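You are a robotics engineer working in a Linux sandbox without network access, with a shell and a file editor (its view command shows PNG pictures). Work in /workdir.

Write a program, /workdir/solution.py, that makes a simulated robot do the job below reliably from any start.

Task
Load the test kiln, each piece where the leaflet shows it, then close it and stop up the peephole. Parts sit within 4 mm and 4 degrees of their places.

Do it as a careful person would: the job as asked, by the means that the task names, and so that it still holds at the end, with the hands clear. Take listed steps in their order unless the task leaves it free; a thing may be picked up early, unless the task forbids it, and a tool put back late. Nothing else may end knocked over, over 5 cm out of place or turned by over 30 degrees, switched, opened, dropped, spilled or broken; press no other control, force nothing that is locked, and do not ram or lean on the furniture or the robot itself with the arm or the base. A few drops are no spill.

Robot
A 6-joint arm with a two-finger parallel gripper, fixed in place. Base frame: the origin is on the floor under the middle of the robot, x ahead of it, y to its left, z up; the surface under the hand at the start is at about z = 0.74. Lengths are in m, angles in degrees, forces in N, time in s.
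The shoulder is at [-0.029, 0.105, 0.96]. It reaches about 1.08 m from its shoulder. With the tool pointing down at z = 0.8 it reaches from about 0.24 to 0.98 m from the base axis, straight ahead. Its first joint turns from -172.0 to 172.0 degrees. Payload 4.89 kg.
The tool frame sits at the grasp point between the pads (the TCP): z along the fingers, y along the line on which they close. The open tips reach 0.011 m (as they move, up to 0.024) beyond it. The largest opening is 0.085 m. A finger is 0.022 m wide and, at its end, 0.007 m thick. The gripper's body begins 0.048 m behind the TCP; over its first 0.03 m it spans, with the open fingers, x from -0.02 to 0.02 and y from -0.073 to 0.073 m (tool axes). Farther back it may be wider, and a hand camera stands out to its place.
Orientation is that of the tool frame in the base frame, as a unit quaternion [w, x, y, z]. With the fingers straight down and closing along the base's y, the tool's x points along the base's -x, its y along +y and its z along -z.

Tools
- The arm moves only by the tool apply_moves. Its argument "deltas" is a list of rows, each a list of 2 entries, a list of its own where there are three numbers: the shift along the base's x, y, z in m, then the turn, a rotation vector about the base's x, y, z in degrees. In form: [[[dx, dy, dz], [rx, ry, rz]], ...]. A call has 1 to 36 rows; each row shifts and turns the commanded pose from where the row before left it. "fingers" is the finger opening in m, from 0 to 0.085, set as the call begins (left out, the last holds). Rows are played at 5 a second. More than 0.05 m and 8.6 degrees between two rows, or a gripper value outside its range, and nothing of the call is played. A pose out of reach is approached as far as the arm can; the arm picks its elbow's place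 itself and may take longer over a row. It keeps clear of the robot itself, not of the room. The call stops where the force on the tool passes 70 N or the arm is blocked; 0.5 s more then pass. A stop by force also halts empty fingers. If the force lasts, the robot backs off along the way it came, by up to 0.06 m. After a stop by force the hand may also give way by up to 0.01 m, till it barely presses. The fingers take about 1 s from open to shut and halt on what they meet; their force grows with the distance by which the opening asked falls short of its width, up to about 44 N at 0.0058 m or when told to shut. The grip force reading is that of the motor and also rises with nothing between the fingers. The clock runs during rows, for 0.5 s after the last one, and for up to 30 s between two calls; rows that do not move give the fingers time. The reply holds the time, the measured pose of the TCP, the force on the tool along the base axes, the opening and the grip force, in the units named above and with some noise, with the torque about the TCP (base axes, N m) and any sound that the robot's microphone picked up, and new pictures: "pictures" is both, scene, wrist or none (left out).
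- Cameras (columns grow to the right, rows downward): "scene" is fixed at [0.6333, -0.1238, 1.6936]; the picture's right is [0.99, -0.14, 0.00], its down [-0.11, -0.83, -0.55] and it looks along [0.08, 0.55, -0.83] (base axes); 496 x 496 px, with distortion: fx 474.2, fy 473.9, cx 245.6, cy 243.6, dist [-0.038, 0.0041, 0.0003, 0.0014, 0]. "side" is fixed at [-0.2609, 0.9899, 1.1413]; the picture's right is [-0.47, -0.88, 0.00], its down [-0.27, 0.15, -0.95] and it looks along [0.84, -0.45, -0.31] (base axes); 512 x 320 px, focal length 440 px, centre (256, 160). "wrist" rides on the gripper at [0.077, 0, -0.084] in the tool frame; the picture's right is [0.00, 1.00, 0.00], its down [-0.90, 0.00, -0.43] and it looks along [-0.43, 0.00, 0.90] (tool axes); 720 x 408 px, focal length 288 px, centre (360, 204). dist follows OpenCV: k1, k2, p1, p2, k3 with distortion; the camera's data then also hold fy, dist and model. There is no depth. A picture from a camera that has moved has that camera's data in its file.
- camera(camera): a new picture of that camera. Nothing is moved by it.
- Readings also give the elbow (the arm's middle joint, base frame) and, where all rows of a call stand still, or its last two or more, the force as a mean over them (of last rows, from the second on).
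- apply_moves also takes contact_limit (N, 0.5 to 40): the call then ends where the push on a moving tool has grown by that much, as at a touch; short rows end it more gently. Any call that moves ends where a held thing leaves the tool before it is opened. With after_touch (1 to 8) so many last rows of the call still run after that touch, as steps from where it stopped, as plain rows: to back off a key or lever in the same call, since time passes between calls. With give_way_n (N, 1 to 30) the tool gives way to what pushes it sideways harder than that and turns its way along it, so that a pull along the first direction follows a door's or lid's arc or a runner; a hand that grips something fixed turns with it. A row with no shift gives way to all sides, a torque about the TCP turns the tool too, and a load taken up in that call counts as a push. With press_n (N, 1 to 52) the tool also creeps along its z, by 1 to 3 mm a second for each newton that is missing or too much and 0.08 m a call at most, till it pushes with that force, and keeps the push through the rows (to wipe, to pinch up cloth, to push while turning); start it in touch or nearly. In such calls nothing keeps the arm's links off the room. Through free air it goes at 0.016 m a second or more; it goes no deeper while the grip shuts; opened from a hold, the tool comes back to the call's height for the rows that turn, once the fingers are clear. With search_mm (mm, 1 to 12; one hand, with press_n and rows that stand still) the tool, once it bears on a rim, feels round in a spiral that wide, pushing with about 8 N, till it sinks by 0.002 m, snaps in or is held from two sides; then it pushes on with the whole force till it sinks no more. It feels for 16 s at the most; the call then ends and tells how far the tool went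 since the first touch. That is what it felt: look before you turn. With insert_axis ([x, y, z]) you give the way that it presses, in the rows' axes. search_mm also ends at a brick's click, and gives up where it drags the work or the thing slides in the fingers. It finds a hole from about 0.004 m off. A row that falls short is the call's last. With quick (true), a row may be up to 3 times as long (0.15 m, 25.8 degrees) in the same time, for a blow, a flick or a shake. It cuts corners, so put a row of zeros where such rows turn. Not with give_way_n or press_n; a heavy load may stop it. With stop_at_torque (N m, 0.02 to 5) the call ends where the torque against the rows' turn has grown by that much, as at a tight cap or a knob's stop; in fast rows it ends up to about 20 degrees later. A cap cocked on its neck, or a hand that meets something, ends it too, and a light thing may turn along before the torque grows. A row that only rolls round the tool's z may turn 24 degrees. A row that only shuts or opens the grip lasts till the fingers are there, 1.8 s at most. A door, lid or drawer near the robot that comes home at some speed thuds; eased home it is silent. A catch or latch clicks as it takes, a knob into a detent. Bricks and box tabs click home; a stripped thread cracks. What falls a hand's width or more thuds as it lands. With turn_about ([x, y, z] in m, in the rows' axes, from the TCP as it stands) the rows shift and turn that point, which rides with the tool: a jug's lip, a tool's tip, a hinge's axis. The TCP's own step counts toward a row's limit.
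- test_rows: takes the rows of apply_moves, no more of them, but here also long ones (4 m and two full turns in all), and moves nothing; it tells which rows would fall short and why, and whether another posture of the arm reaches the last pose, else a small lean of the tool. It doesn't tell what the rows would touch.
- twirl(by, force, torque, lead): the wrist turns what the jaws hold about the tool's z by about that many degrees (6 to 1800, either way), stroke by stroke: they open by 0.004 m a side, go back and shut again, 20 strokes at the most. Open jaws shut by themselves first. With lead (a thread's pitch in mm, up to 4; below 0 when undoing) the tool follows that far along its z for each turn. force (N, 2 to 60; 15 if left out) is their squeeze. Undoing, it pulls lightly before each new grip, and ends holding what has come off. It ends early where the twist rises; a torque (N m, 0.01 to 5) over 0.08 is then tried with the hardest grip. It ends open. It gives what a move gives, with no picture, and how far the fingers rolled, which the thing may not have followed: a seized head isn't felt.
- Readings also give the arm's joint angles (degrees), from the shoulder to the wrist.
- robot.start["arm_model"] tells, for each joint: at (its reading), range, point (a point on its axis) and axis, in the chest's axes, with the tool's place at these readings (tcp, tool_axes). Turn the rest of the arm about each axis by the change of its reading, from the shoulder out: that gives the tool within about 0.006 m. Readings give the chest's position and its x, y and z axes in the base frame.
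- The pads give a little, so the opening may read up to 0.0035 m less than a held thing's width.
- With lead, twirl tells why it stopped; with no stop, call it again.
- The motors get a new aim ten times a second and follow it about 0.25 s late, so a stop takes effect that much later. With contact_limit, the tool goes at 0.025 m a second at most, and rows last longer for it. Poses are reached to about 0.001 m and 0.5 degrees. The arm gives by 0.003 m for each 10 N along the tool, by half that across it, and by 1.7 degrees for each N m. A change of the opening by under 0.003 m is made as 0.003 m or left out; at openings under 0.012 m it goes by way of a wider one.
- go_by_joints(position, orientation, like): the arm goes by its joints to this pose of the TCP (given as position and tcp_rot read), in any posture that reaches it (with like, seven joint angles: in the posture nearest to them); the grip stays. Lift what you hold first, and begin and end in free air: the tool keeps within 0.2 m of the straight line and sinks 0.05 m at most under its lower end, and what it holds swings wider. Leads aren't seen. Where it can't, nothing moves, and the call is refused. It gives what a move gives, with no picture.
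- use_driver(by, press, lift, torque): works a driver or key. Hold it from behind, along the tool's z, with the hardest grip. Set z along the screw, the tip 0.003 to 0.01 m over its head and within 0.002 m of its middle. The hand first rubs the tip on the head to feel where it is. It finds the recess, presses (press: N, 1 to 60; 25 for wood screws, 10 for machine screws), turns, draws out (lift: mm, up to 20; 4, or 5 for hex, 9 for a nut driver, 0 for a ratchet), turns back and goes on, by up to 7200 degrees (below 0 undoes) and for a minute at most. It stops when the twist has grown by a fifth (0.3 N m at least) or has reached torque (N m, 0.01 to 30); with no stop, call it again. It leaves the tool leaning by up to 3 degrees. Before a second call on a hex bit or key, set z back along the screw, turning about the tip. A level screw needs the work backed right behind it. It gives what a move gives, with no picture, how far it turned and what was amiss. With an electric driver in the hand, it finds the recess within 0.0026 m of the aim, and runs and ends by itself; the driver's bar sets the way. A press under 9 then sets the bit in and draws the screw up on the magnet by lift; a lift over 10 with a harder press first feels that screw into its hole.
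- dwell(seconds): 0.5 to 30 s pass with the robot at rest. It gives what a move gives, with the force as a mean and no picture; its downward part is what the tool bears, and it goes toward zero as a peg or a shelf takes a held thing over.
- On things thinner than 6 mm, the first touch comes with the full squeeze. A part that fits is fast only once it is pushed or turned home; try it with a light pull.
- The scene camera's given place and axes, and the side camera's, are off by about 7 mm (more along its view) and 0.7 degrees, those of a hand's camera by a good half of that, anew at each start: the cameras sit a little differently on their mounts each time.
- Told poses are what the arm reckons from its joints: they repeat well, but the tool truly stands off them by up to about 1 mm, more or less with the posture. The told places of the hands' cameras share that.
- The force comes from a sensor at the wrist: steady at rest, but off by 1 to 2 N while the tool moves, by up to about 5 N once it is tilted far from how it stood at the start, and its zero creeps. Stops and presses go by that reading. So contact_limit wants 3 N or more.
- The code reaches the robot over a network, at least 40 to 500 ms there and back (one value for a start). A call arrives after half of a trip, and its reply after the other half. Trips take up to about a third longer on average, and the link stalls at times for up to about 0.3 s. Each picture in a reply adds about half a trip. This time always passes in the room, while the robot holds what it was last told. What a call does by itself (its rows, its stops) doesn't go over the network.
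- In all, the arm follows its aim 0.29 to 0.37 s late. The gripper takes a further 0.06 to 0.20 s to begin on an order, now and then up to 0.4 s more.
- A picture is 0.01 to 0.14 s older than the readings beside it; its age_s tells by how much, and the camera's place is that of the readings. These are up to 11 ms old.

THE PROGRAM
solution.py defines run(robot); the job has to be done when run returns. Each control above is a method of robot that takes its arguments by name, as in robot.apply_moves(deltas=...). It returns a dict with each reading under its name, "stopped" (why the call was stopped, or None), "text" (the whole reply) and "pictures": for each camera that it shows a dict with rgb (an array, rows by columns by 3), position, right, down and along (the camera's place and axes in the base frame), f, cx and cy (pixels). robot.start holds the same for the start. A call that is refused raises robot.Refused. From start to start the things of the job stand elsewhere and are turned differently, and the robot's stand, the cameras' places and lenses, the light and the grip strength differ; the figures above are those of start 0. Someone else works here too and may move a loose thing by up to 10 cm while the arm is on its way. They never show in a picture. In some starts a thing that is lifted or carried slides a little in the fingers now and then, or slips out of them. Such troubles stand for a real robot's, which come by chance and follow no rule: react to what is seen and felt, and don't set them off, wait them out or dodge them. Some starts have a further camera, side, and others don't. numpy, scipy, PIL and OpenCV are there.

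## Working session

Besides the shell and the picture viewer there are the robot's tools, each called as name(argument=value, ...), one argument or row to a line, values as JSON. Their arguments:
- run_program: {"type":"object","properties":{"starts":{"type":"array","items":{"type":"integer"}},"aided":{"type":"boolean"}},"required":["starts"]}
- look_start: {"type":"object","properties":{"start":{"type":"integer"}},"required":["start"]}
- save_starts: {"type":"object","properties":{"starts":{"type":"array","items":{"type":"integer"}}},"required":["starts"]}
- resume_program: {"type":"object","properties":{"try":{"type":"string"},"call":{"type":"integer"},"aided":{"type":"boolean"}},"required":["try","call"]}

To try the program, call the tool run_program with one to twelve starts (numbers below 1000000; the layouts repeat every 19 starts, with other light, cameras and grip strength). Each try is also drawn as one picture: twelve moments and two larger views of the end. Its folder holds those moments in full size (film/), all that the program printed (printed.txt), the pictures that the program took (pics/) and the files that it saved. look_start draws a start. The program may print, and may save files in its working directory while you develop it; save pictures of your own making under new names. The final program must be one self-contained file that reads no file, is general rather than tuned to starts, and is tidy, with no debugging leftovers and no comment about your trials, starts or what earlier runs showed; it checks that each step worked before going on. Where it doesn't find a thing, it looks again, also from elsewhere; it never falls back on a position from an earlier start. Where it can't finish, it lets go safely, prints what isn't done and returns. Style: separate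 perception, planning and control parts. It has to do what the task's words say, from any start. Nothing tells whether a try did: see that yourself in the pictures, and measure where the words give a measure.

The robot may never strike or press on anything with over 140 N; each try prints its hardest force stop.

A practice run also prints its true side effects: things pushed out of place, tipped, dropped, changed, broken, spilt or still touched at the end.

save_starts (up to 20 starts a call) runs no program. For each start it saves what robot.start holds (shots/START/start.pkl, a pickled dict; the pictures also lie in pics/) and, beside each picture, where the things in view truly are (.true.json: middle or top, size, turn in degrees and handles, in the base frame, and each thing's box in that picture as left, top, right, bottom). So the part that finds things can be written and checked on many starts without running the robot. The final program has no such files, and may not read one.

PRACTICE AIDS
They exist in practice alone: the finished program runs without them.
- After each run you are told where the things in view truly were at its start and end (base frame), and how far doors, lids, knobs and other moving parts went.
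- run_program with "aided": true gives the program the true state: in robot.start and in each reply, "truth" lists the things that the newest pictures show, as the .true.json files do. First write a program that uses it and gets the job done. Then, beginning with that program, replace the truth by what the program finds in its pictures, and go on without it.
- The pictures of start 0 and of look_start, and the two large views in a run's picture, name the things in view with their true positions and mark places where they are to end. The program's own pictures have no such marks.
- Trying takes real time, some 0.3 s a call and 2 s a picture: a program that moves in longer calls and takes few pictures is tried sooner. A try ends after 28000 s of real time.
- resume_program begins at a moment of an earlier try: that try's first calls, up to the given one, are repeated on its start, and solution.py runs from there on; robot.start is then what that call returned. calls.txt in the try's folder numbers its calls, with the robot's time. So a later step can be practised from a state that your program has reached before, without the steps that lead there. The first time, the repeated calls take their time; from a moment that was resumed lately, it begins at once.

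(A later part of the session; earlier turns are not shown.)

View /workdir/view/a.png

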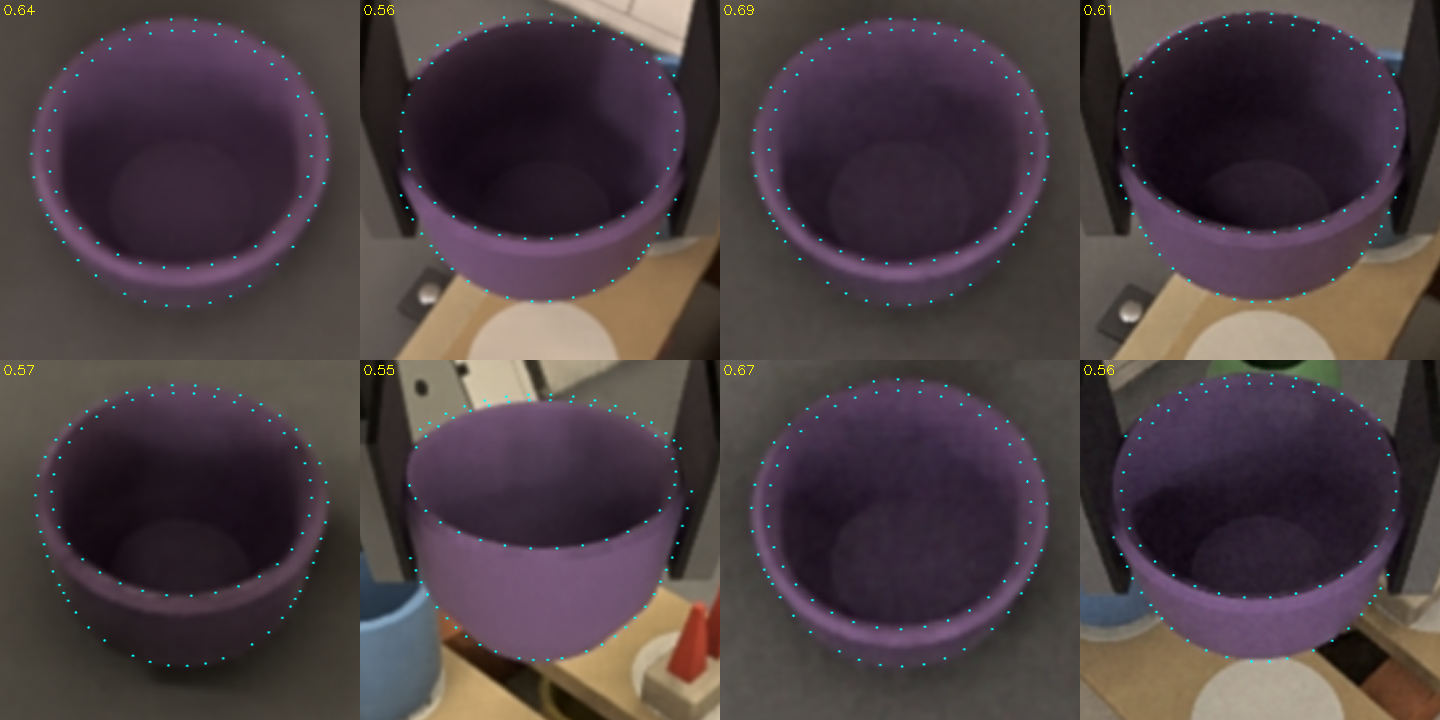

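```bash
cd /workdir && wc -l src/*.py dev/*.py && cat src/a_geometry.py src/b_catalogue.py
```

```text
   171 src/a_geometry.py
   196 src/b_catalogue.py
   474 src/c_view.py
   153 src/d_scene.py
    88 src/e_arm.py
   191 src/f_plan.py
   116 src/g_control.py
   254 src/h_job.py
    56 dev/base.py
    19 dev/collect.py
    16 dev/ex1.py
    30 dev/ex2.py
    31 dev/ex3.py
    36 dev/ex4.py
    35 dev/hook.py
    53 dev/lib.py
    18 dev/m1.py
    48 dev/m2.py
    24 dev/m3.py
    33 dev/mc.py
    94 dev/measure.py
     9 dev/r1.py
    17 dev/r2.py
     6 dev/show.py
    17 dev/t1.py
    14 dev/t10.py
    16 dev/t11.py
    11 dev/t12.py
    26 dev/t13.py
    13 dev/t14.py
     6 dev/t2.py
    10 dev/t3.py
     3 dev/t4.py
    23 dev/t5.py
     6 dev/t6.py
    13 dev/t7.py
    16 dev/t8.py
    28 dev/t9.py
  2370 total
"""Load the test kiln as its leaflet shows, close it and stop up the peephole.

The file has five parts: geometry, the catalogue of things, perception, planning and control.
Poses are 4 x 4 matrices in the robot's base frame; lengths are in m and angles in degrees.
"""
import copy
import functools
import itertools
from collections import Counter, namedtuple

import cv2
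import numpy as np
from scipy.spatial import ConvexHull
from scipy.spatial.transform import Rotation

# ======================================================================================
# Geometry
# ======================================================================================

MM = 0.001
X, Y, Z = np.eye(3)


def shift(vector):
    """The pose that only shifts."""
    pose = np.eye(4)
    pose[:3, 3] = vector
    return pose


def turn(vector, about=(0.0, 0.0, 0.0)):
    """The pose that turns by a rotation vector about a point."""
    pose = np.eye(4)
    pose[:3, :3] = cv2.Rodrigues(np.radians(np.asarray(vector, float)))[0]
    pose[:3, 3] = about - pose[:3, :3] @ about
    return pose


def standing_at(x, y, z, yaw):
    return shift((x, y, z)) @ turn(yaw * Z)


def inverse(pose):
    result = np.eye(4)
    result[:3, :3] = pose[:3, :3].T
    result[:3, 3] = -pose[:3, :3].T @ pose[:3, 3]
    return result


def apply(pose, points):
    return np.asarray(points) @ pose[:3, :3].T + pose[:3, 3]


def turn_between(start, end):
    """The rotation vector, in base axes, that takes one orientation to another."""
    return Rotation.from_matrix(end[:3, :3] @ start[:3, :3].T).as_rotvec(degrees=True)


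def is_near(first, second, distance, angle):
    return length(first[:3, 3] - second[:3, 3]) < distance and length(turn_between(first, second)) < angle


def blend(start, end, share):
    """The pose part way along the straight move from start to end."""
    pose = turn(turn_between(start, end) * share, start[:3, 3]) @ start
    return shift((end[:3, 3] - start[:3, 3]) * share) @ pose


def length(vector):
    return float(np.linalg.norm(vector))


def unit(vectors):
    return vectors / (np.linalg.norm(vectors, axis=-1, keepdims=True) + 1e-12)


def bearing(vector):
    return float(np.degrees(np.arctan2(vector[1], vector[0])))


def angle_between(first, second):
    return float(np.degrees(np.arccos(np.clip(unit(first) @ unit(second), -1, 1))))


def wrap(angle, period=360):
    """The angle nearest to zero that differs from this one by whole periods."""
    return (angle + period / 2) % period - period / 2


def level_grid(half_x, half_y, cell, z=0.0):
    """Points on a level, in rows along x."""
    x, y = (np.arange(-round(half / cell), round(half / cell) + 1) * cell for half in (half_x, half_y))
    return np.stack(np.broadcast_arrays(x, y[:, None], z), axis=-1)


def box(x, y, z, top=None):
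    """Corners of a box from three (low, high) spans in mm; `top` narrows its upper face."""
    faces = ((x, y, z[0]), (*(top or (x, y)), z[1]))
    return MM * np.array([(a, b, c) for xs, ys, c in faces for a in xs for b in ys], float)


def span(size, middle=0.0):
    return middle - size / 2, middle + size / 2


def lathe(profile, sides=36):
    """Corners of a round body about z from (radius, height) pairs in mm."""
    angles = np.arange(sides) * 2 * np.pi / sides
    return MM * np.vstack([np.c_[r * np.cos(angles), r * np.sin(angles), np.full(sides, z)]
                           for r, z in profile])


def circle(radius, x, y, z):
    return lathe([(radius, z)]) + MM * np.array([x, y, 0])


def rectangle(x, y, z):
    return box(x, y, (z, z))[[0, 1, 3, 2]]


def along_segment(start, end, spacing):
    count = max(1, round(length(end - start) / spacing))
    return start + np.outer((np.arange(count) + 0.5) / count, end - start)


class Solid:
    """A convex body."""

    def __init__(self, corners):
        self.corners = corners
        self.low, self.high = corners.min(axis=0), corners.max(axis=0)
        self.hull = ConvexHull(corners)
        self.planes = np.unique(self.hull.equations.round(6), axis=0)

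    def distance(self, points):
        """About how far points lie outside (negative: inside)."""
        return (points @ self.planes[:, :3].T + self.planes[:, 3]).max(axis=-1)

    def hides(self, points, eye, margin):
        """Which sight lines from points to the eye pass through the body, grown by margin."""
        outside = points @ self.planes[:, :3].T + self.planes[:, 3] - margin
        rate = (eye - points) @ self.planes[:, :3].T
        cross = -outside / np.where(np.abs(rate) < 1e-12, 1e-12, rate)
        enter = np.where(rate < 0, cross, 0).max(axis=1, initial=0)
        leave = np.where(rate >= 0, cross, 1).min(axis=1, initial=1)
        return enter < leave

    def edges(self):
        """Each edge as its two ends and the normals of the two faces that meet there."""
        normals = self.hull.equations[:, :3]
        for face, neighbours in enumerate(self.hull.neighbors):
            for corner, other in enumerate(neighbours):
                if other > face and normals[face] @ normals[other] < 0.99999:
                    ends = self.corners[np.delete(self.hull.simplices[face], corner)]
                    yield ends[0], ends[1], normals[face], normals[other]

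    def surface(self, spacing):
        """Points spread over the surface, corners and edges included, with their normals."""
        points, normals = [], []
        for triangle, plane in zip(self.corners[self.hull.simplices], self.hull.equations):
            sides = np.linalg.norm(triangle - np.roll(triangle, 1, axis=0), axis=1)
            count = int(np.ceil(2 * sides.max() / spacing))
            mix = np.array([(i, j, count - i - j) for i in range(count + 1)
                            for j in range(count + 1 - i)]) / count
            points.append(mix @ triangle)
            normals.append(np.tile(plane[:3], (len(mix), 1)))
        points, normals = np.vstack(points), np.vstack(normals)
        keep = np.unique(np.floor(points / spacing + 0.25), axis=0, return_index=True)[1]
        return points[keep], normals[keep]


# ======================================================================================
# Catalogue: the shapes of the things and of the hand, and what the leaflet asks for
# ======================================================================================

TABLE_Z = 0.74
BODY_EDGE, PAINT_EDGE, PEN_LINE = range(3)


# Hue, its tolerance and the span of saturation, with the table's grey taken as neutral.
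HUES = {"pink": (349, 14, 0.18, 0.58), "red": (7, 13, 0.3, 1), "orange": (14, 8, 0.35, 1),
        "brown": (25, 8, 0.35, 1), "yellow": (49, 13, 0.38, 1), "green": (115, 35, 0.15, 1),
        "blue": (216, 22, 0.2, 1), "purple": (274, 26, 0.15, 1)}


class Shape:
    """A kind of thing, standing on z = 0 of its own frame.

    It is known by its `tinted` solids, which have the `colour`; their section at `level` (mm) is
    sought at the `yaws`. `markings` are (closed outline, face normal, kind of edge), `bulk` is a
    coarse stand-in for all solids, `symmetry` the least turn about z that changes nothing (0: round).
    """

    def __init__(self, name, colour, level, tinted, plain=(), markings=(), bulk=(), symmetry=360,
                 yaws=None, spacing=3):
        self.name, self.colour, self.level, self.symmetry = name, colour, level * MM, symmetry
        self.yaws = yaws or range(0, symmetry or 1, 10)
        self.tinted = [Solid(corners) for corners in tinted]
        self.solids = self.tinted + [Solid(corners) for corners in plain]
        self.bulk = [Solid(corners) for corners in bulk] or self.solids
        self.corners = np.vstack([solid.corners for solid in self.bulk])
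        self.height = self.corners[:, 2].max()
        self.middle = (self.corners.min(axis=0) + self.corners.max(axis=0)) / 2
        self.radius = np.linalg.norm(self.corners[:, :2], axis=1).max()
        self.edges = self._sample_edges(markings, spacing * MM)
        self.skin = self._sample_skin(2 * spacing * MM)
        self.shell = np.vstack([solid.surface(3 * spacing * MM)[0] for solid in self.bulk])

    def _exposed(self, points, solid):
        others = [other.distance(points) for other in self.solids if other is not solid]
        return np.min(others, axis=0) > 0.3 * MM if others else np.ones(len(points), bool)

    def _sample_edges(self, markings, spacing):
        """Rows of point, direction, the two face normals and the kind of edge."""
        def rows(start, end, first, second, kind):
            return [(*point, *unit(end - start), *first, *second, kind)
                    for point in along_segment(start, end, spacing)]

        found = []
        for solid in self.solids:
            own = np.array([row for edge in solid.edges() for row in rows(*edge, BODY_EDGE)])
            found.append(own[self._exposed(own[:, :3], solid)])
        for outline, normal, kind in markings:
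            for start, end in zip(outline, np.roll(outline, -1, axis=0)):
                found.append(np.array(rows(start, end, normal, normal, kind)))
        return np.vstack(found)

    def _sample_skin(self, spacing):
        """Rows of point and normal, well inside the faces that show the colour."""
        found = []
        for solid in self.tinted:
            points, normals = solid.surface(spacing)
            points += 0.1 * (solid.corners.mean(axis=0) - points) * (1 - np.abs(normals))
            found.append(np.c_[points, normals][self._exposed(points, solid)])
        skin = np.vstack(found)
        return skin[skin[:, 5] > 0.3] if self.colour == "pale" else skin


def pot(name, colour, profile, mouth):
    radius, height = max(r for r, _ in profile), profile[-1][1]
    return Shape(name, colour, height / 2, [lathe(profile)],
                 markings=[(circle(mouth, 0, 0, height), Z, PAINT_EDGE)],
                 bulk=[lathe([(radius, 0), (radius, height)], 16)], symmetry=0)


def peg(profile, x, z, sides=36):
    """A round body along y from (radius, y) pairs in mm."""
    return lathe(profile, sides)[:, [0, 2, 1]] + MM * np.array([x, 0, z])


def tent(name, width):
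    """A folded card that stands with its ridge along x."""
    def prism(*outline):
        return MM * np.array([(x, y, z) for x in span(width) for y, z in outline])

    return Shape(name, "pale", 1, [prism((-140, 0), (-90, 0), (-90, 94.6))],
                 [prism((-90, 0), (-90, 94.6), (0, 265), (140, 0))], yaws=range(-40, 41, 4), spacing=10)


LEDGE, FLOOR = 35, 43
DISH_PROFILE = [(14, 0), (17.5, 3), (20, 7), (21.6, 13), (22, 22)]
PEEPHOLE_RIMS = [(peg([(8, -95)], 36, 74), -Y, PAINT_EDGE), (peg([(8, -73)], 36, 74), Y, PAINT_EDGE)]
FRONT_ARROW = MM * np.array([0, -106, 2])

KILN = Shape(
    "kiln base", "pale", LEDGE - 1, [box(span(190), span(190), (21, LEDGE))],
    [box(span(196), span(196), (0, 21)),
     np.vstack([box(span(144), span(144), (LEDGE, 39)), rectangle(span(136), span(136), FLOOR)])],
    [(circle(16.4, x, 0, FLOOR + 0.4), Z, PEN_LINE) for x in (-31, 31)]
    + [(rectangle(span(120.7), span(17.7, y), FLOOR + 0.4), Z, PEN_LINE) for y in (-50, 50)],
    symmetry=180, spacing=4)
PINK_DISH = pot("pink dish", "pink", DISH_PROFILE, 19)
YELLOW_DISH = pot("yellow dish", "yellow", DISH_PROFILE, 19)
CUP = pot("blue cup", "blue", [(16, 0), (18.7, 3), (20, 8), (20, 38)], 17)
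VASE = pot("green vase", "green", [(14, 0), (17.5, 4), (20, 10), (21, 18), (19.8, 28), (17, 36), (14, 42)], 11)
BOWL = pot("purple bowl", "purple", [(14, 0), (17.5, 4), (20.5, 10), (22.5, 18), (23, 28)], 20)
PROP = Shape("prop", "brown", 30, [box(span(120), span(18), (0, 38))], symmetry=180)
SHELF = Shape("shelf", "pale", 7, [box(span(52), span(124), (0, 8))],
              markings=[(circle(21, 0, y, 8.4), Z, PAINT_EDGE) for y in (-33, 33)], symmetry=180)
CONE_PACK = Shape(
    "cone pack", "red", 15,
    [box(span(8, x), span(8), (12, 36), (span(2.5, x), span(2.5))) for x in (-13, 0, 13)],
    [box(span(41.6), span(17.8), (0, 12))],
    bulk=[box(span(42), span(18), (0, 12)), box(span(34), span(8), (12, 36), (span(29), span(3)))],
    symmetry=180, spacing=1.5)
WALL = Shape(
    "wall section", "pale", 109,
    [box(span(190), span(22, y), (0, 110)) for y in (-84, 84)]
    + [box(span(22, x), span(146), (0, 110)) for x in (-84, 84)],
    [box(span(30, x), span(24), (82, 97)) for x in (-110, 110)], PEEPHOLE_RIMS,
    yaws=range(0, 90, 6), spacing=4)
LID = Shape(
    "lid", "black", 45, [lathe([(15.7, 35), (15.7, 50), (14.5, 52)])],
    [box(span(190), span(190), (7, 25)), lathe([(10.4, 25), (10.4, 35)])],
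    bulk=[box(span(190), span(190), (7, 25)), box(span(142), span(142), (0, 7)),
          lathe([(16, 25), (16, 52)], 16)], symmetry=90, yaws=[0])
BUNG = Shape(
    "bung", "orange", 14,
    [box(span(23.6), (-24.8, -0.5), (0, 23.6)), peg([(7, -0.5), (7, 22), (5, 25)], 0, 12)],
    bulk=[box(span(24), (-25, -0.5), (0, 24)), peg([(7, -0.5), (7, 25)], 0, 12, 8)], spacing=1.5)
LEAFLET, PLAN_CARD = tent("leaflet", 420), tent("loading plan", 200)
DECKS = {PROP: 38, SHELF: 8.7, WALL: 110, LID: 25}  # the heights (mm) at which they can bear a piece


class Step:
    """A step of the leaflet: a piece and its place (mm) in the kiln's frame.

    That frame has x to the right and y to the back, away from the red arrow. A piece that goes
    in snugly has an `engagement` (mm); one that `covers` others shuts them off from the hand.
    `slack` is the distance (mm) and the turn that are let pass, as the camera measures them.
    """

    def __init__(self, shape, place, engagement=0, covers=False, slack=(2.4, 2.4)):
        self.shape, self.place = shape, shift(MM * np.array(place))
        self.engagement, self.covers = engagement * MM, covers
        self.slack = np.array(slack) * (MM, 1)


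PROP_TOP, SHELF_TOP, LID_SEAT = FLOOR + 38, FLOOR + 46.7, LEDGE + 103
WALL_STEP = Step(WALL, (0, 0, LEDGE), engagement=8, covers=True)
STEPS = [Step(PINK_DISH, (-31, 0, FLOOR)), Step(YELLOW_DISH, (31, 0, FLOOR)),
         Step(PROP, (0, 50.5, FLOOR)), Step(PROP, (0, -50.5, FLOOR)),
         Step(SHELF, (-35, 0, PROP_TOP), covers=True), Step(SHELF, (35, 0, PROP_TOP)),
         Step(VASE, (35, 33, SHELF_TOP)), Step(CUP, (-35, 33, SHELF_TOP)),
         Step(CONE_PACK, (35, -33, SHELF_TOP)), Step(BOWL, (-35, -33, SHELF_TOP)),
         WALL_STEP, Step(LID, (0, 0, LID_SEAT), engagement=7, covers=True),
         Step(BUNG, (36, -95, LEDGE + 62), engagement=25, slack=(3.2, 5))]

WIDEST_OPENING = 0.085
CAMERA_AT = np.array([0.077, 0.0, -0.084])
CAMERA_ALONG = unit(np.array([-0.43, 0.0, 0.903]))


def finger_reach(opening):
    """How far the fingertips stand beyond the TCP; they swing forward as they close."""
    return 0.92 * np.sqrt(0.0572 ** 2 - (opening / 2 - 0.0049) ** 2) - 0.0286


@functools.cache
def fingers(opening_mm):
    """The solids of both fingers and their linkage, in the tool frame."""
    inner, tip = opening_mm / 2, finger_reach(opening_mm * MM) / MM

    def slab(half_width, outline):
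        return MM * np.array([(x, y, z) for x in (-half_width, half_width) for y, z in outline])

    parts = [slab(11, [(inner, tip), (inner + 7.5, tip), (inner + 7.5, tip - 38), (inner, tip - 38)]),
             slab(8, [(inner + 7, tip - 1), (inner + 15, tip - 16), (inner + 16, tip - 38),
                      (inner + 7, tip - 38)]),
             slab(14, [(inner + 1, tip - 38), (inner + 17, tip - 34), (inner + 33, tip - 47),
                       (inner + 33, tip - 57), (inner + 1, tip - 52)]),
             slab(20, [(inner + 1, tip - 46), (inner + 31, tip - 52), (inner / 2 + 52, -76),
                       (36, -92), (6, -80)])]
    return [Solid(part * (1, side, 1)) for part in parts for side in (1, -1)]


@functools.cache
def hand_points(opening_mm):
    """Points all over the hand, its camera and the wrist, in the tool frame."""
    camera = apply(shift(CAMERA_AT) @ turn(-25.5 * Y), box(span(34), span(50), (-32, 4)))
    body = [lathe([(39, -190), (39, -90), (32, -62)], 12), lathe([(60, -300), (60, -190)], 12),
            box((0, 80), span(30), (-135, -110)), box((-61, -30), span(50), (-130, -80)), camera]
    return np.vstack([solid.surface(6 * MM if i < 4 else 10 * MM)[0]
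                      for i, solid in enumerate(fingers(opening_mm))]
                     + [Solid(part).surface(14 * MM)[0] for part in body])
```

```bash
cd /workdir && cat src/c_view.py
```

```text
# ======================================================================================
# Perception
# ======================================================================================

class Thing:
    """A shape at a pose."""

    def __init__(self, shape, pose):
        self.shape, self.pose = shape, pose

    @property
    def middle(self):
        return apply(self.pose, self.shape.middle)

    @property
    def corners(self):
        return apply(self.pose, self.shape.corners)

    @property
    def shell(self):
        return apply(self.pose, self.shape.shell)

    @property
    def bottom(self):
        return self.corners[:, 2].min()

    @property
    def top(self):
        return self.corners[:, 2].max()

    def moved(self, change):
        return Thing(self.shape, change @ self.pose)


def aligned(thing, pose):
    """The same thing, described by the one of its like poses that lies nearest to this pose."""
    ahead = thing.pose[:3, :3].T @ pose[:3, :2]
    yaw = bearing((ahead[0, 0] + ahead[1, 1], ahead[1, 0] - ahead[0, 1]))
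    if thing.shape.symmetry:
        yaw -= wrap(yaw, thing.shape.symmetry)
    return Thing(thing.shape, thing.pose @ turn(yaw * Z))


def offset(thing, pose):
    """How far a thing is from a pose: the distance of its middle, and the turn."""
    return np.array([length(thing.middle - apply(pose, thing.shape.middle)),
                     length(turn_between(aligned(thing, pose).pose, pose))])


def clearance(points, things, above=-np.inf):
    """The least gap, up to 0.05 m, between points and those parts of things that rise above a level."""
    gap = 0.05
    for thing in things:
        local = apply(inverse(thing.pose), points)
        for solid in thing.shape.bulk:
            near = ((local > solid.low - gap) & (local < solid.high + gap)).all(axis=1)
            if near.any() and apply(thing.pose, solid.corners)[:, 2].max() > above:
                gap = min(gap, solid.distance(local[near]).min())
    return gap


def overlaps(thing, others):
    """Whether much of a thing would lie within the others."""
    inner = thing.middle + 0.7 * (thing.shell - thing.middle)
    return clearance(inner, others) < -2 * MM


def sample(image, pixels):
    """The image's values at (column, row) places, interpolated."""
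    flat = (np.reshape(pixels, (-1, 2)) - 0.5).astype(np.float32)
    width = 1024
    padded = np.zeros((len(flat) // width + 1, width, 2), np.float32)
    padded.reshape(-1, 2)[:len(flat)] = flat
    values = cv2.remap(image, padded, None, cv2.INTER_LINEAR, borderMode=cv2.BORDER_REPLICATE)
    return values.reshape(-1, *image.shape[2:])[:len(flat)].reshape(*pixels.shape[:-1], *image.shape[2:])


class Lens:
    """A camera: its told seat on what carries it, how it truly sits there, and how grey looks to it."""

    def __init__(self, picture, carrier=np.eye(4)):
        told = shift(picture["position"])
        told[:3, :3] = Rotation.from_matrix(
            np.c_[picture["right"], picture["down"], picture["along"]]).as_matrix()
        self.seat = inverse(carrier) @ told
        self.mount = np.eye(4)
        self.grey = np.full(3, 110.0)


class View:
    """One picture with its camera; for the hand's camera also the tool's pose and opening."""

    def __init__(self, picture, lens, tool=np.eye(4), opening=None):
        rgb = np.asarray(picture["rgb"])
        self.focal = np.array([picture["f"], picture.get("fy", picture["f"])])
        self.centre = np.array([picture["cx"], picture["cy"]])
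        if picture.get("dist") is not None:
            matrix = np.vstack([np.c_[np.diag(self.focal), self.centre - 0.5], Z])
            rgb = cv2.undistort(rgb, matrix, np.asarray(picture["dist"], float))
        self.image = cv2.GaussianBlur(rgb.astype(np.float32), (0, 0), 0.7)
        self.size = np.array(rgb.shape[1::-1])
        self.lens, self.tool = lens, tool
        self.fingers = [] if opening is None else fingers(round(opening / MM))

    @property
    def camera(self):
        return self.tool @ self.lens.seat @ self.lens.mount

    @property
    def eye(self):
        return self.camera[:3, 3]

    def project(self, points):
        local = apply(inverse(self.camera), points)
        return local[..., :2] / np.maximum(local[..., 2:], 1e-3) * self.focal + self.centre

    def on_level(self, pixels, z):
        """Where the sight lines of pixels meet the level z (very far away if they don't)."""
        flat = (np.asarray(pixels, float) - self.centre) / self.focal
        rays = np.concatenate([flat, np.ones_like(flat[..., :1])], axis=-1) @ self.camera[:3, :3].T
        return self.eye + rays * (z - self.eye[2]) / np.minimum(rays[..., 2:], -1e-3)

    def pixel_size(self, point):
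        return max(apply(inverse(self.camera), point)[2], 0.03) / self.focal[0]

    def frames(self, pixels, border=3):
        return ((pixels > border) & (pixels < self.size - border)).all(axis=-1)

    def shows(self, points, others=()):
        """Which points lie in the picture, hidden neither by the fingers nor by other things."""
        seen = self.frames(self.project(points))
        blockers = [(self.tool, self.fingers, 1.2 * MM)] if self.fingers else []
        blockers += [(other.pose, other.shape.bulk, -0.8 * MM) for other in others]
        for pose, solids, margin in blockers:
            back = inverse(pose)
            local, eye = apply(back, points), apply(back, self.eye)
            for solid in solids:
                seen[seen] = ~solid.hides(local[seen], eye, margin)
        return seen

    def tint(self, colour):
        """How surely each pixel has this colour (0 to 1)."""
        hue, saturation, value = self.shades
        if colour == "pale":
            return np.clip((value - 1.1) / 0.4, 0, 1) * (saturation < 0.48)
        if colour == "black":
            return np.clip((0.9 - value) / 0.35, 0, 1) * (saturation < 0.25)
        middle, tolerance, least, most = HUES[colour]
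        return np.float32((np.abs(wrap(hue - middle)) < tolerance) & (saturation > least)
                          & (saturation < most) & (value > 0.25))

    def shades(self):
        return cv2.split(cv2.cvtColor(np.float32((self.image + 3) / self.lens.grey), cv2.COLOR_RGB2HSV))

    def clear(self):
        """1 for the pixels that look down past the fingers."""
        pixels = np.stack(np.meshgrid(*map(np.arange, self.size)), axis=-1)
        mask = np.float32(np.linalg.norm(self.on_level(pixels, TABLE_Z) - self.eye, axis=-1) < 2)
        for solid in self.fingers:
            outline = cv2.convexHull(np.int32(self.project(apply(self.tool, solid.corners)).clip(-5e3, 5e3)))
            cv2.fillConvexPoly(mask, outline, 0)
        return cv2.erode(mask, np.ones((7, 7)))

    def from_above(self, values, grid):
        """Pixel values laid out on a grid of level points; 0 where the view doesn't show them."""
        steps = np.c_[grid[0, 1] - grid[0, 0], grid[1, 0] - grid[0, 0], grid[0, 0] - self.eye]
        matrix = np.vstack([np.c_[np.diag(self.focal), self.centre - 0.5], Z]) @ self.camera[:3, :3].T @ steps
        return cv2.warpPerspective(values * self.clear, matrix, grid.shape[1::-1],
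                                   flags=cv2.INTER_LINEAR | cv2.WARP_INVERSE_MAP)

    def edge_maps(self):
        """How clear an edge runs through each pixel (0 to 1), for eight directions."""
        scale = self.image.mean(axis=2, keepdims=True) + 25
        across = cv2.Sobel(self.image, cv2.CV_32F, 1, 0) / 4 / scale
        down = cv2.Sobel(self.image, cv2.CV_32F, 0, 1) / 4 / scale
        xx, xy, yy = (across * across).sum(axis=2), (across * down).sum(axis=2), (down * down).sum(axis=2)
        strength = np.sqrt(xx + yy)
        clarity = strength / (strength + 0.12)
        direction = 0.5 * np.arctan2(2 * xy, xx - yy)
        return np.stack([cv2.GaussianBlur(clarity * np.cos(direction - k * np.pi / 8) ** 8, (0, 0), 0.8)
                         for k in range(8)])


class Outline:
    """The edges of a thing that a view should show, as points with their normals in the picture."""

    def __init__(self, thing, view, others=(), most=None):
        rows = thing.shape.edges
        eye = apply(inverse(thing.pose), view.eye)
        sight = unit(eye - rows[:, :3])
        first, second = (sight * rows[:, 6:9]).sum(axis=1), (sight * rows[:, 9:12]).sum(axis=1)
        sharp = ((rows[:, 6:9] * rows[:, 9:12]).sum(axis=1) < 0.6) | (rows[:, 12] != BODY_EDGE)
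        wanted = ((first > 0) != (second > 0)) | (sharp & (first > 0.12) & (second > 0.12))
        rows = rows[wanted & (np.abs((sight * rows[:, 3:6]).sum(axis=1)) < 0.93)]
        if most and len(rows) > most:
            rows = rows[np.linspace(0, len(rows) - 1, most).astype(int)]
        if len(thing.shape.solids) > 1:
            for solid in thing.shape.solids:
                rows = rows[~solid.hides(rows[:, :3], eye, -0.3 * MM)]
        whole = max(len(rows), 1)
        rows = rows[view.shows(apply(thing.pose, rows[:, :3]), others)]
        self.view, self.share = view, len(rows) / whole
        self.local, self.kinds = rows[:, :3], rows[:, 12]
        self.pixels = view.project(apply(thing.pose, self.local))
        ahead = view.project(apply(thing.pose, self.local + 0.1 * MM * rows[:, 3:6]))
        self.normals = unit(ahead - self.pixels)[:, ::-1] * (-1, 1)

    def match(self, reach):
        """Find the picture's edge near each point: its offset in pixels and its clarity (0 to 1)."""
        steps = np.arange(-np.ceil(reach) - 2.5, np.ceil(reach) + 2.6, 0.5)
        across = self.pixels[:, None] + steps[:, None] * self.normals[:, None]
        beside = self.normals[:, None, ::-1] * (-1, 1)
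        profile = sum(sample(self.view.image, across + side * beside) for side in (-1, 0, 1)) / 3
        step = np.linalg.norm(profile[:, 6:-2] - profile[:, 2:-6], axis=2)
        dip = 2 * ((profile[:, 8:] + profile[:, :-8]) / 2 - profile[:, 4:-4]).mean(axis=2).clip(0)
        strength = np.where(self.kinds[:, None] == PEN_LINE, dip, step)
        strength /= profile.mean(axis=(1, 2))[:, None] + 25
        before, here, after = strength[:, :-2], strength[:, 1:-1], strength[:, 2:]
        clarity = np.where((here >= before) & (here > after), here ** 2 / (here ** 2 + 0.07 ** 2), 0)
        offsets = steps[5:-5] + 0.25 * (before - after) / np.minimum(before - 2 * here + after, -1e-9)
        merit = clarity * np.sqrt(here) * np.exp(-0.5 * (steps[5:-5] / reach) ** 2)
        best = np.arange(len(merit)), merit.argmax(axis=1)
        return np.where(clarity[best] > 0, offsets[best], 0), clarity[best]

    def support(self):
        """How well the picture bears out each point (0 to 1)."""
        offsets, clarity = self.match(1.5)
        return clarity * np.exp(-0.5 * (offsets / 0.9) ** 2)

    def misfit(self, pose):
        """How far the points move along their normals if the thing is at this pose."""
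        return ((self.view.project(apply(pose, self.local)) - self.pixels) * self.normals).sum(axis=1)


def nudge(steps):
    """A small pose from three shifts in mm and three turns in degrees."""
    return shift(steps[:3] * MM) @ turn(steps[3:])


def solve_step(outlines, reach, misfits, amounts, spreads):
    """One robust least-squares step that brings outlines onto the edges of their pictures.

    `misfits(amounts)` gives the outlines' moves; `spreads` tell how far each amount may stray.
    """
    offsets, clarity = np.concatenate([outline.match(reach) for outline in outlines], axis=1)
    now = misfits(amounts)
    slopes = np.stack([(misfits(amounts + 0.01 * axis) - now) / 0.01 for axis in np.eye(len(amounts))], 1)
    stiffness = np.diag(2.0 / np.square(spreads))
    change = np.zeros(len(amounts))
    for scale in (reach, reach / 2, reach / 4, reach / 4):
        weights = clarity / (1 + ((offsets - now - slopes @ change) / max(scale, 0.4)) ** 2)
        weighted = slopes.T * weights
        change = np.linalg.solve(weighted @ slopes + stiffness,
                                 weighted @ (offsets - now) - stiffness @ amounts)
    return amounts + change


# How far a fit may stray along and about each axis (mm, degrees).
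STANDING = np.array([30, 30, 0.5, 0.01, 0.01, 30])
PERCHED = np.array([10, 10, 6, 6, 6, 10])
IN_FINGERS = np.array([6, 1, 4, 1, 8, 1])


def refine(thing, views, others=(), spreads=STANDING, axes=None, reaches=(4, 3, 2, 1.5)):
    """Fit a thing to the edges in the views; the spreads hold along the given axes, else the base's."""
    pivot = shift(thing.middle) if axes is None else axes

    def pose_for(amounts):
        return pivot @ nudge(amounts) @ inverse(pivot) @ thing.pose

    amounts = np.zeros(6)
    for reach in reaches:
        outlines = [Outline(Thing(thing.shape, pose_for(amounts)), view, others) for view in views]
        outlines = [outline for outline in outlines if len(outline.local) > 5]
        if outlines:
            amounts = solve_step(
                outlines, reach,
                lambda tried: np.concatenate([o.misfit(pose_for(tried)) for o in outlines]),
                amounts, spreads)
    return Thing(thing.shape, pose_for(amounts))


def edge_support(thing, view, others=()):
    """The share of a thing's expected edges that the picture has, and the share in view at all."""
    outline = Outline(thing, view, others)
    return (float(outline.support().mean()), outline.share) if len(outline.local) >= 10 else (0.0, 0.0)


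def search(thing, view, extent, swing, others=(), plane=np.eye(4)):
    """The best of a grid of shifts (up to `extent`) and turns (up to `swing`) in a frame's x-y plane."""
    step = 1.6 * view.pixel_size(thing.middle)
    shifts = level_grid(extent, extent, step).reshape(-1, 3) @ plane[:3, :3].T
    turns = 1 + 2 * int(np.ceil(np.radians(swing) * thing.shape.radius / (1.5 * step)))
    best, best_merit = thing, 0
    for angle in np.linspace(-swing, swing, turns):
        pose = turn(angle * plane[:3, 2], thing.middle) @ thing.pose
        outline = Outline(Thing(thing.shape, pose), view, others, most=150)
        if len(outline.local) < 10:
            continue
        pixels = view.project(apply(pose, outline.local) + shifts[:, None])
        columns, rows = pixels.astype(int).clip(0, view.size - 1).transpose(2, 0, 1)
        bins = np.round(np.arctan2(*outline.normals.T[::-1]) * 8 / np.pi).astype(int) % 8
        merits = (view.edge_maps[bins, rows, columns] * view.frames(pixels)).mean(axis=1)
        if merits.max() > best_merit:
            best, best_merit = Thing(thing.shape, shift(shifts[merits.argmax()]) @ pose), merits.max()
    return best


def calibrate(kiln, views, others=()):
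    """Fit the kiln base and the hand camera's seat on its mount together; gives the base."""
    lens = views[0].lens
    spreads = np.array([100, 100, 3, 0.01, 0.01, 30, 5, 5, 5, 0.8, 0.8, 0.8])

    def settle(amounts):
        lens.mount = nudge(amounts[6:])
        return kiln.pose @ nudge(amounts[:6])

    def misfits(amounts):
        pose = settle(amounts)
        return np.concatenate([outline.misfit(pose) for outline in outlines])

    amounts = np.zeros(12)
    for reach in (10, 8, 6, 4, 3, 2, 1.5):
        base = Thing(KILN, settle(amounts))
        outlines = [Outline(base, view, others) for view in views]
        outlines = [outline for outline in outlines if outline.share > 0.3]
        amounts = solve_step(outlines, reach, misfits, amounts, spreads)
    return Thing(KILN, settle(amounts))


def guess_kiln(view, hand):
    """Guesses at the kiln base, best first: evenly bright squares of its size, in darker
    surroundings, on the side of the robot where the hand is."""
    cell, half = 0.006, 200
    axis = np.arange(-half, half + 1) * cell
    grid = np.stack([*np.meshgrid(axis, axis), np.full((len(axis),) * 2, LEDGE * MM)], axis=-1)
    light = np.log(view.image.mean(axis=2) + 20)
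    guesses = []
    for yaw in range(0, 90, 6):
        points = apply(standing_at(0, 0, TABLE_Z, yaw), grid)
        pixels = view.project(points)
        flat = sample(light, pixels)
        core, near, wide = (cv2.blur(flat, (size, size)) for size in (27, 35, 43))
        ring = (wide * 43 ** 2 - near * 35 ** 2) / (43 ** 2 - 35 ** 2)
        merit = core - ring - 0.7 * np.sqrt(np.abs(cv2.blur(flat ** 2, (27, 27)) - core ** 2))
        distance = np.linalg.norm(points[..., :2], axis=-1)
        behind = unit(points[..., :2]) @ unit(hand[:2]) < 0
        merit[~view.frames(pixels, 10) | (distance > 1.1) | (distance < 0.3) | behind] = -1
        peaks = (merit >= cv2.dilate(merit, np.ones((21, 21)))) & (merit > 0.1)
        guesses += [(value, *point[:2], yaw) for value, point in zip(merit[peaks], points[peaks])]
    kept = []
    for value, x, y, yaw in sorted(guesses, reverse=True):
        if len(kept) < 4 and all(length(other.pose[:2, 3] - (x, y)) > 0.08 for _, other in kept):
            rough = [Thing(KILN, standing_at(x, y, TABLE_Z, yaw + more)) for more in (0, 90)]
            fitted = [refine(search(kiln, view, 0.02, 9), [view]) for kiln in rough]
            supports = [edge_support(kiln, view)[0] for kiln in fitted]
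            kept.append((value * max(supports), fitted[np.argmax(supports)]))
    return [kiln for _, kiln in sorted(kept, key=lambda entry: -entry[0])]


def face_front(kiln, views):
    """Turn the square base by quarter turns until its red arrow marks the front."""
    def merit(pose):
        spots = apply(pose, FRONT_ARROW + MM * np.array([(0, 0, 0), (3, 2, 0), (-3, 2, 0)]))
        redness = [0.0]
        for view in views:
            if view.shows(spots, [Thing(KILN, pose)]).all():
                red, green, blue = (sample(view.image, view.project(spots)) / view.lens.grey).T + 0.05
                redness.append(np.median(np.log(2 * red / (green + blue))))
        marks = np.mean([edge_support(Thing(KILN, pose), view)[0] for view in views])
        return np.mean(sorted(redness)[-3:]) + 3 * marks + 0.3 * pose[:2, 1] @ unit(pose[:2, 3])

    return Thing(KILN, max((kiln.pose @ turn(yaw * Z) for yaw in (0, 90, 180, 270)), key=merit))


def measure_grey(kiln, views):
    """How the table around the kiln looks to the camera."""
    points = apply(kiln.pose, level_grid(0.3, 0.15, 0.01)).reshape(-1, 3)
    seen = [sample(view.image, view.project(points[view.shows(points, [kiln])])) for view in views]
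    return np.median(np.vstack(seen), axis=0) + 3


def colour_support(thing, view, others=()):
    """The share of a thing's coloured faces that shows that colour, less the share around it."""
    shape, tint = thing.shape, view.tint(thing.shape.colour)
    points, normals = apply(thing.pose, shape.skin[:, :3]), shape.skin[:, 3:] @ thing.pose[:3, :3].T
    points = points[(unit(view.eye - points) * normals).sum(axis=1) > 0.3]
    points = points[view.shows(points, others)]
    if len(points) < 3:
        return 0.5
    inside = sample(tint, view.project(points)).mean()
    if shape.colour not in HUES:
        return float(inside)
    pixels = view.project(thing.corners).clip(-5e3, 5e3)
    body = cv2.fillConvexPoly(np.zeros(tint.shape, np.uint8), cv2.convexHull(np.int32(pixels)), 1)
    ring = cv2.dilate(body, np.ones((19, 19))) > cv2.dilate(body, np.ones((7, 7)))
    return float(max(0, inside - tint[ring].sum() / max(ring.sum(), 1)))


def likeness(thing, views, others=()):
    """How well the views bear out a thing, from 0 to 1."""
    total = weight = 0.0
    for view in views:
        edges, share = edge_support(thing, view, others)
        if share > 0.15:
            total += share ** 2 * edges * min(1.0, 1.6 * colour_support(thing, view, others))
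            weight += share ** 2
    return total / max(weight, 0.1)


@functools.cache
def footprint(shape, yaw, cell):
    """A filter that answers to the shape's coloured section, turned by yaw, in bare surroundings."""
    half = max(np.linalg.norm(solid.corners[:, :2], axis=1).max() for solid in shape.tinted) + 7 * cell
    points = apply(turn(-yaw * Z), level_grid(half, half, cell, shape.level))
    gap = np.min([solid.distance(points) for solid in shape.tinted], axis=0)
    inside, around = gap <= 0, (gap > 2 * cell) & (gap < 6 * cell)
    return np.float32(inside / inside.sum() - around / around.sum())


def spots(shape, views, area):
    """Rough poses at which the views agree on the shape's colour, likeliest first."""
    frame, half_x, half_y = area
    cell = float(np.clip(shape.radius / 20, 2 * MM, 6 * MM))
    grid = apply(frame, level_grid(half_x, half_y, cell, shape.level))
    evidence = (sum(view.from_above(view.tint(shape.colour), grid) for view in views)
                / np.maximum(sum(view.from_above(1, grid) for view in views), 1))
    merits = np.stack([cv2.filter2D(evidence, -1, footprint(shape, yaw, cell), borderType=cv2.BORDER_CONSTANT)
                       for yaw in shape.yaws])
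    best, yaws = merits.max(axis=0), np.take(shape.yaws, merits.argmax(axis=0))
    peaks = np.argwhere((best >= cv2.dilate(best, np.ones((15, 15)))) & (best > 0.12))
    for peak in sorted(map(tuple, peaks), key=lambda peak: -best[peak]):
        yield shift(grid[peak] - shape.level * Z - frame[:3, 3]) @ frame @ turn(yaws[peak] * Z)


def settle(guess, views, others=(), extent=8 * MM, swing=12):
    """Fit a standing thing near a guess: coarsely in the best view, then finely in all that show it."""
    shares = np.array([Outline(guess, view, others, most=100).share for view in views])
    if shares.max() < 0.15:
        return guess
    best = views[np.argmax(shares ** 2 / [view.pixel_size(guess.middle) for view in views])]
    rough = search(guess, best, extent, swing if guess.shape.symmetry else 0, others)
    return refine(rough, [view for view, share in zip(views, shares) if share > 0.1], others, reaches=(3, 2, 1.5))


def face_peephole(wall, views, others=()):
    """Turn the wall section by quarter turns to fit its handles and peephole; also gives by what margin."""
    def merit(thing):
        outlines = [Outline(thing, view, others) for view in views]
        return sum(np.where(outline.kinds == PAINT_EDGE, 1.0, 0.3) @ (outline.support() - 0.2)
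                   for outline in outlines if len(outline.local))

    turned = [Thing(WALL, wall.pose @ turn(yaw * Z)) for yaw in (0, 90, 180, 270)]
    merits = np.array([merit(thing) for thing in turned])
    return turned[merits.argmax()], np.diff(np.sort(merits))[-1]


def find(shape, views, area, others=(), count=4):
    """Things of this shape that stand in the area, as (likeness, thing), likeliest first."""
    found = []
    free = (pose for pose in spots(shape, views, area) if not overlaps(Thing(shape, pose), others))
    for pose in itertools.islice(free, count):
        for flip in (0, 180) if shape is BUNG else (0,):
            thing = settle(Thing(shape, pose @ turn(flip * Z)), views, others,
                           max(8 * MM, shape.radius / 8), 45 if shape is LID else 12)
            if shape is WALL:
                thing = face_peephole(thing, views, others)[0]
            found.append((likeness(thing, views, others), thing))
    return sorted(found, key=lambda entry: -entry[0])
```

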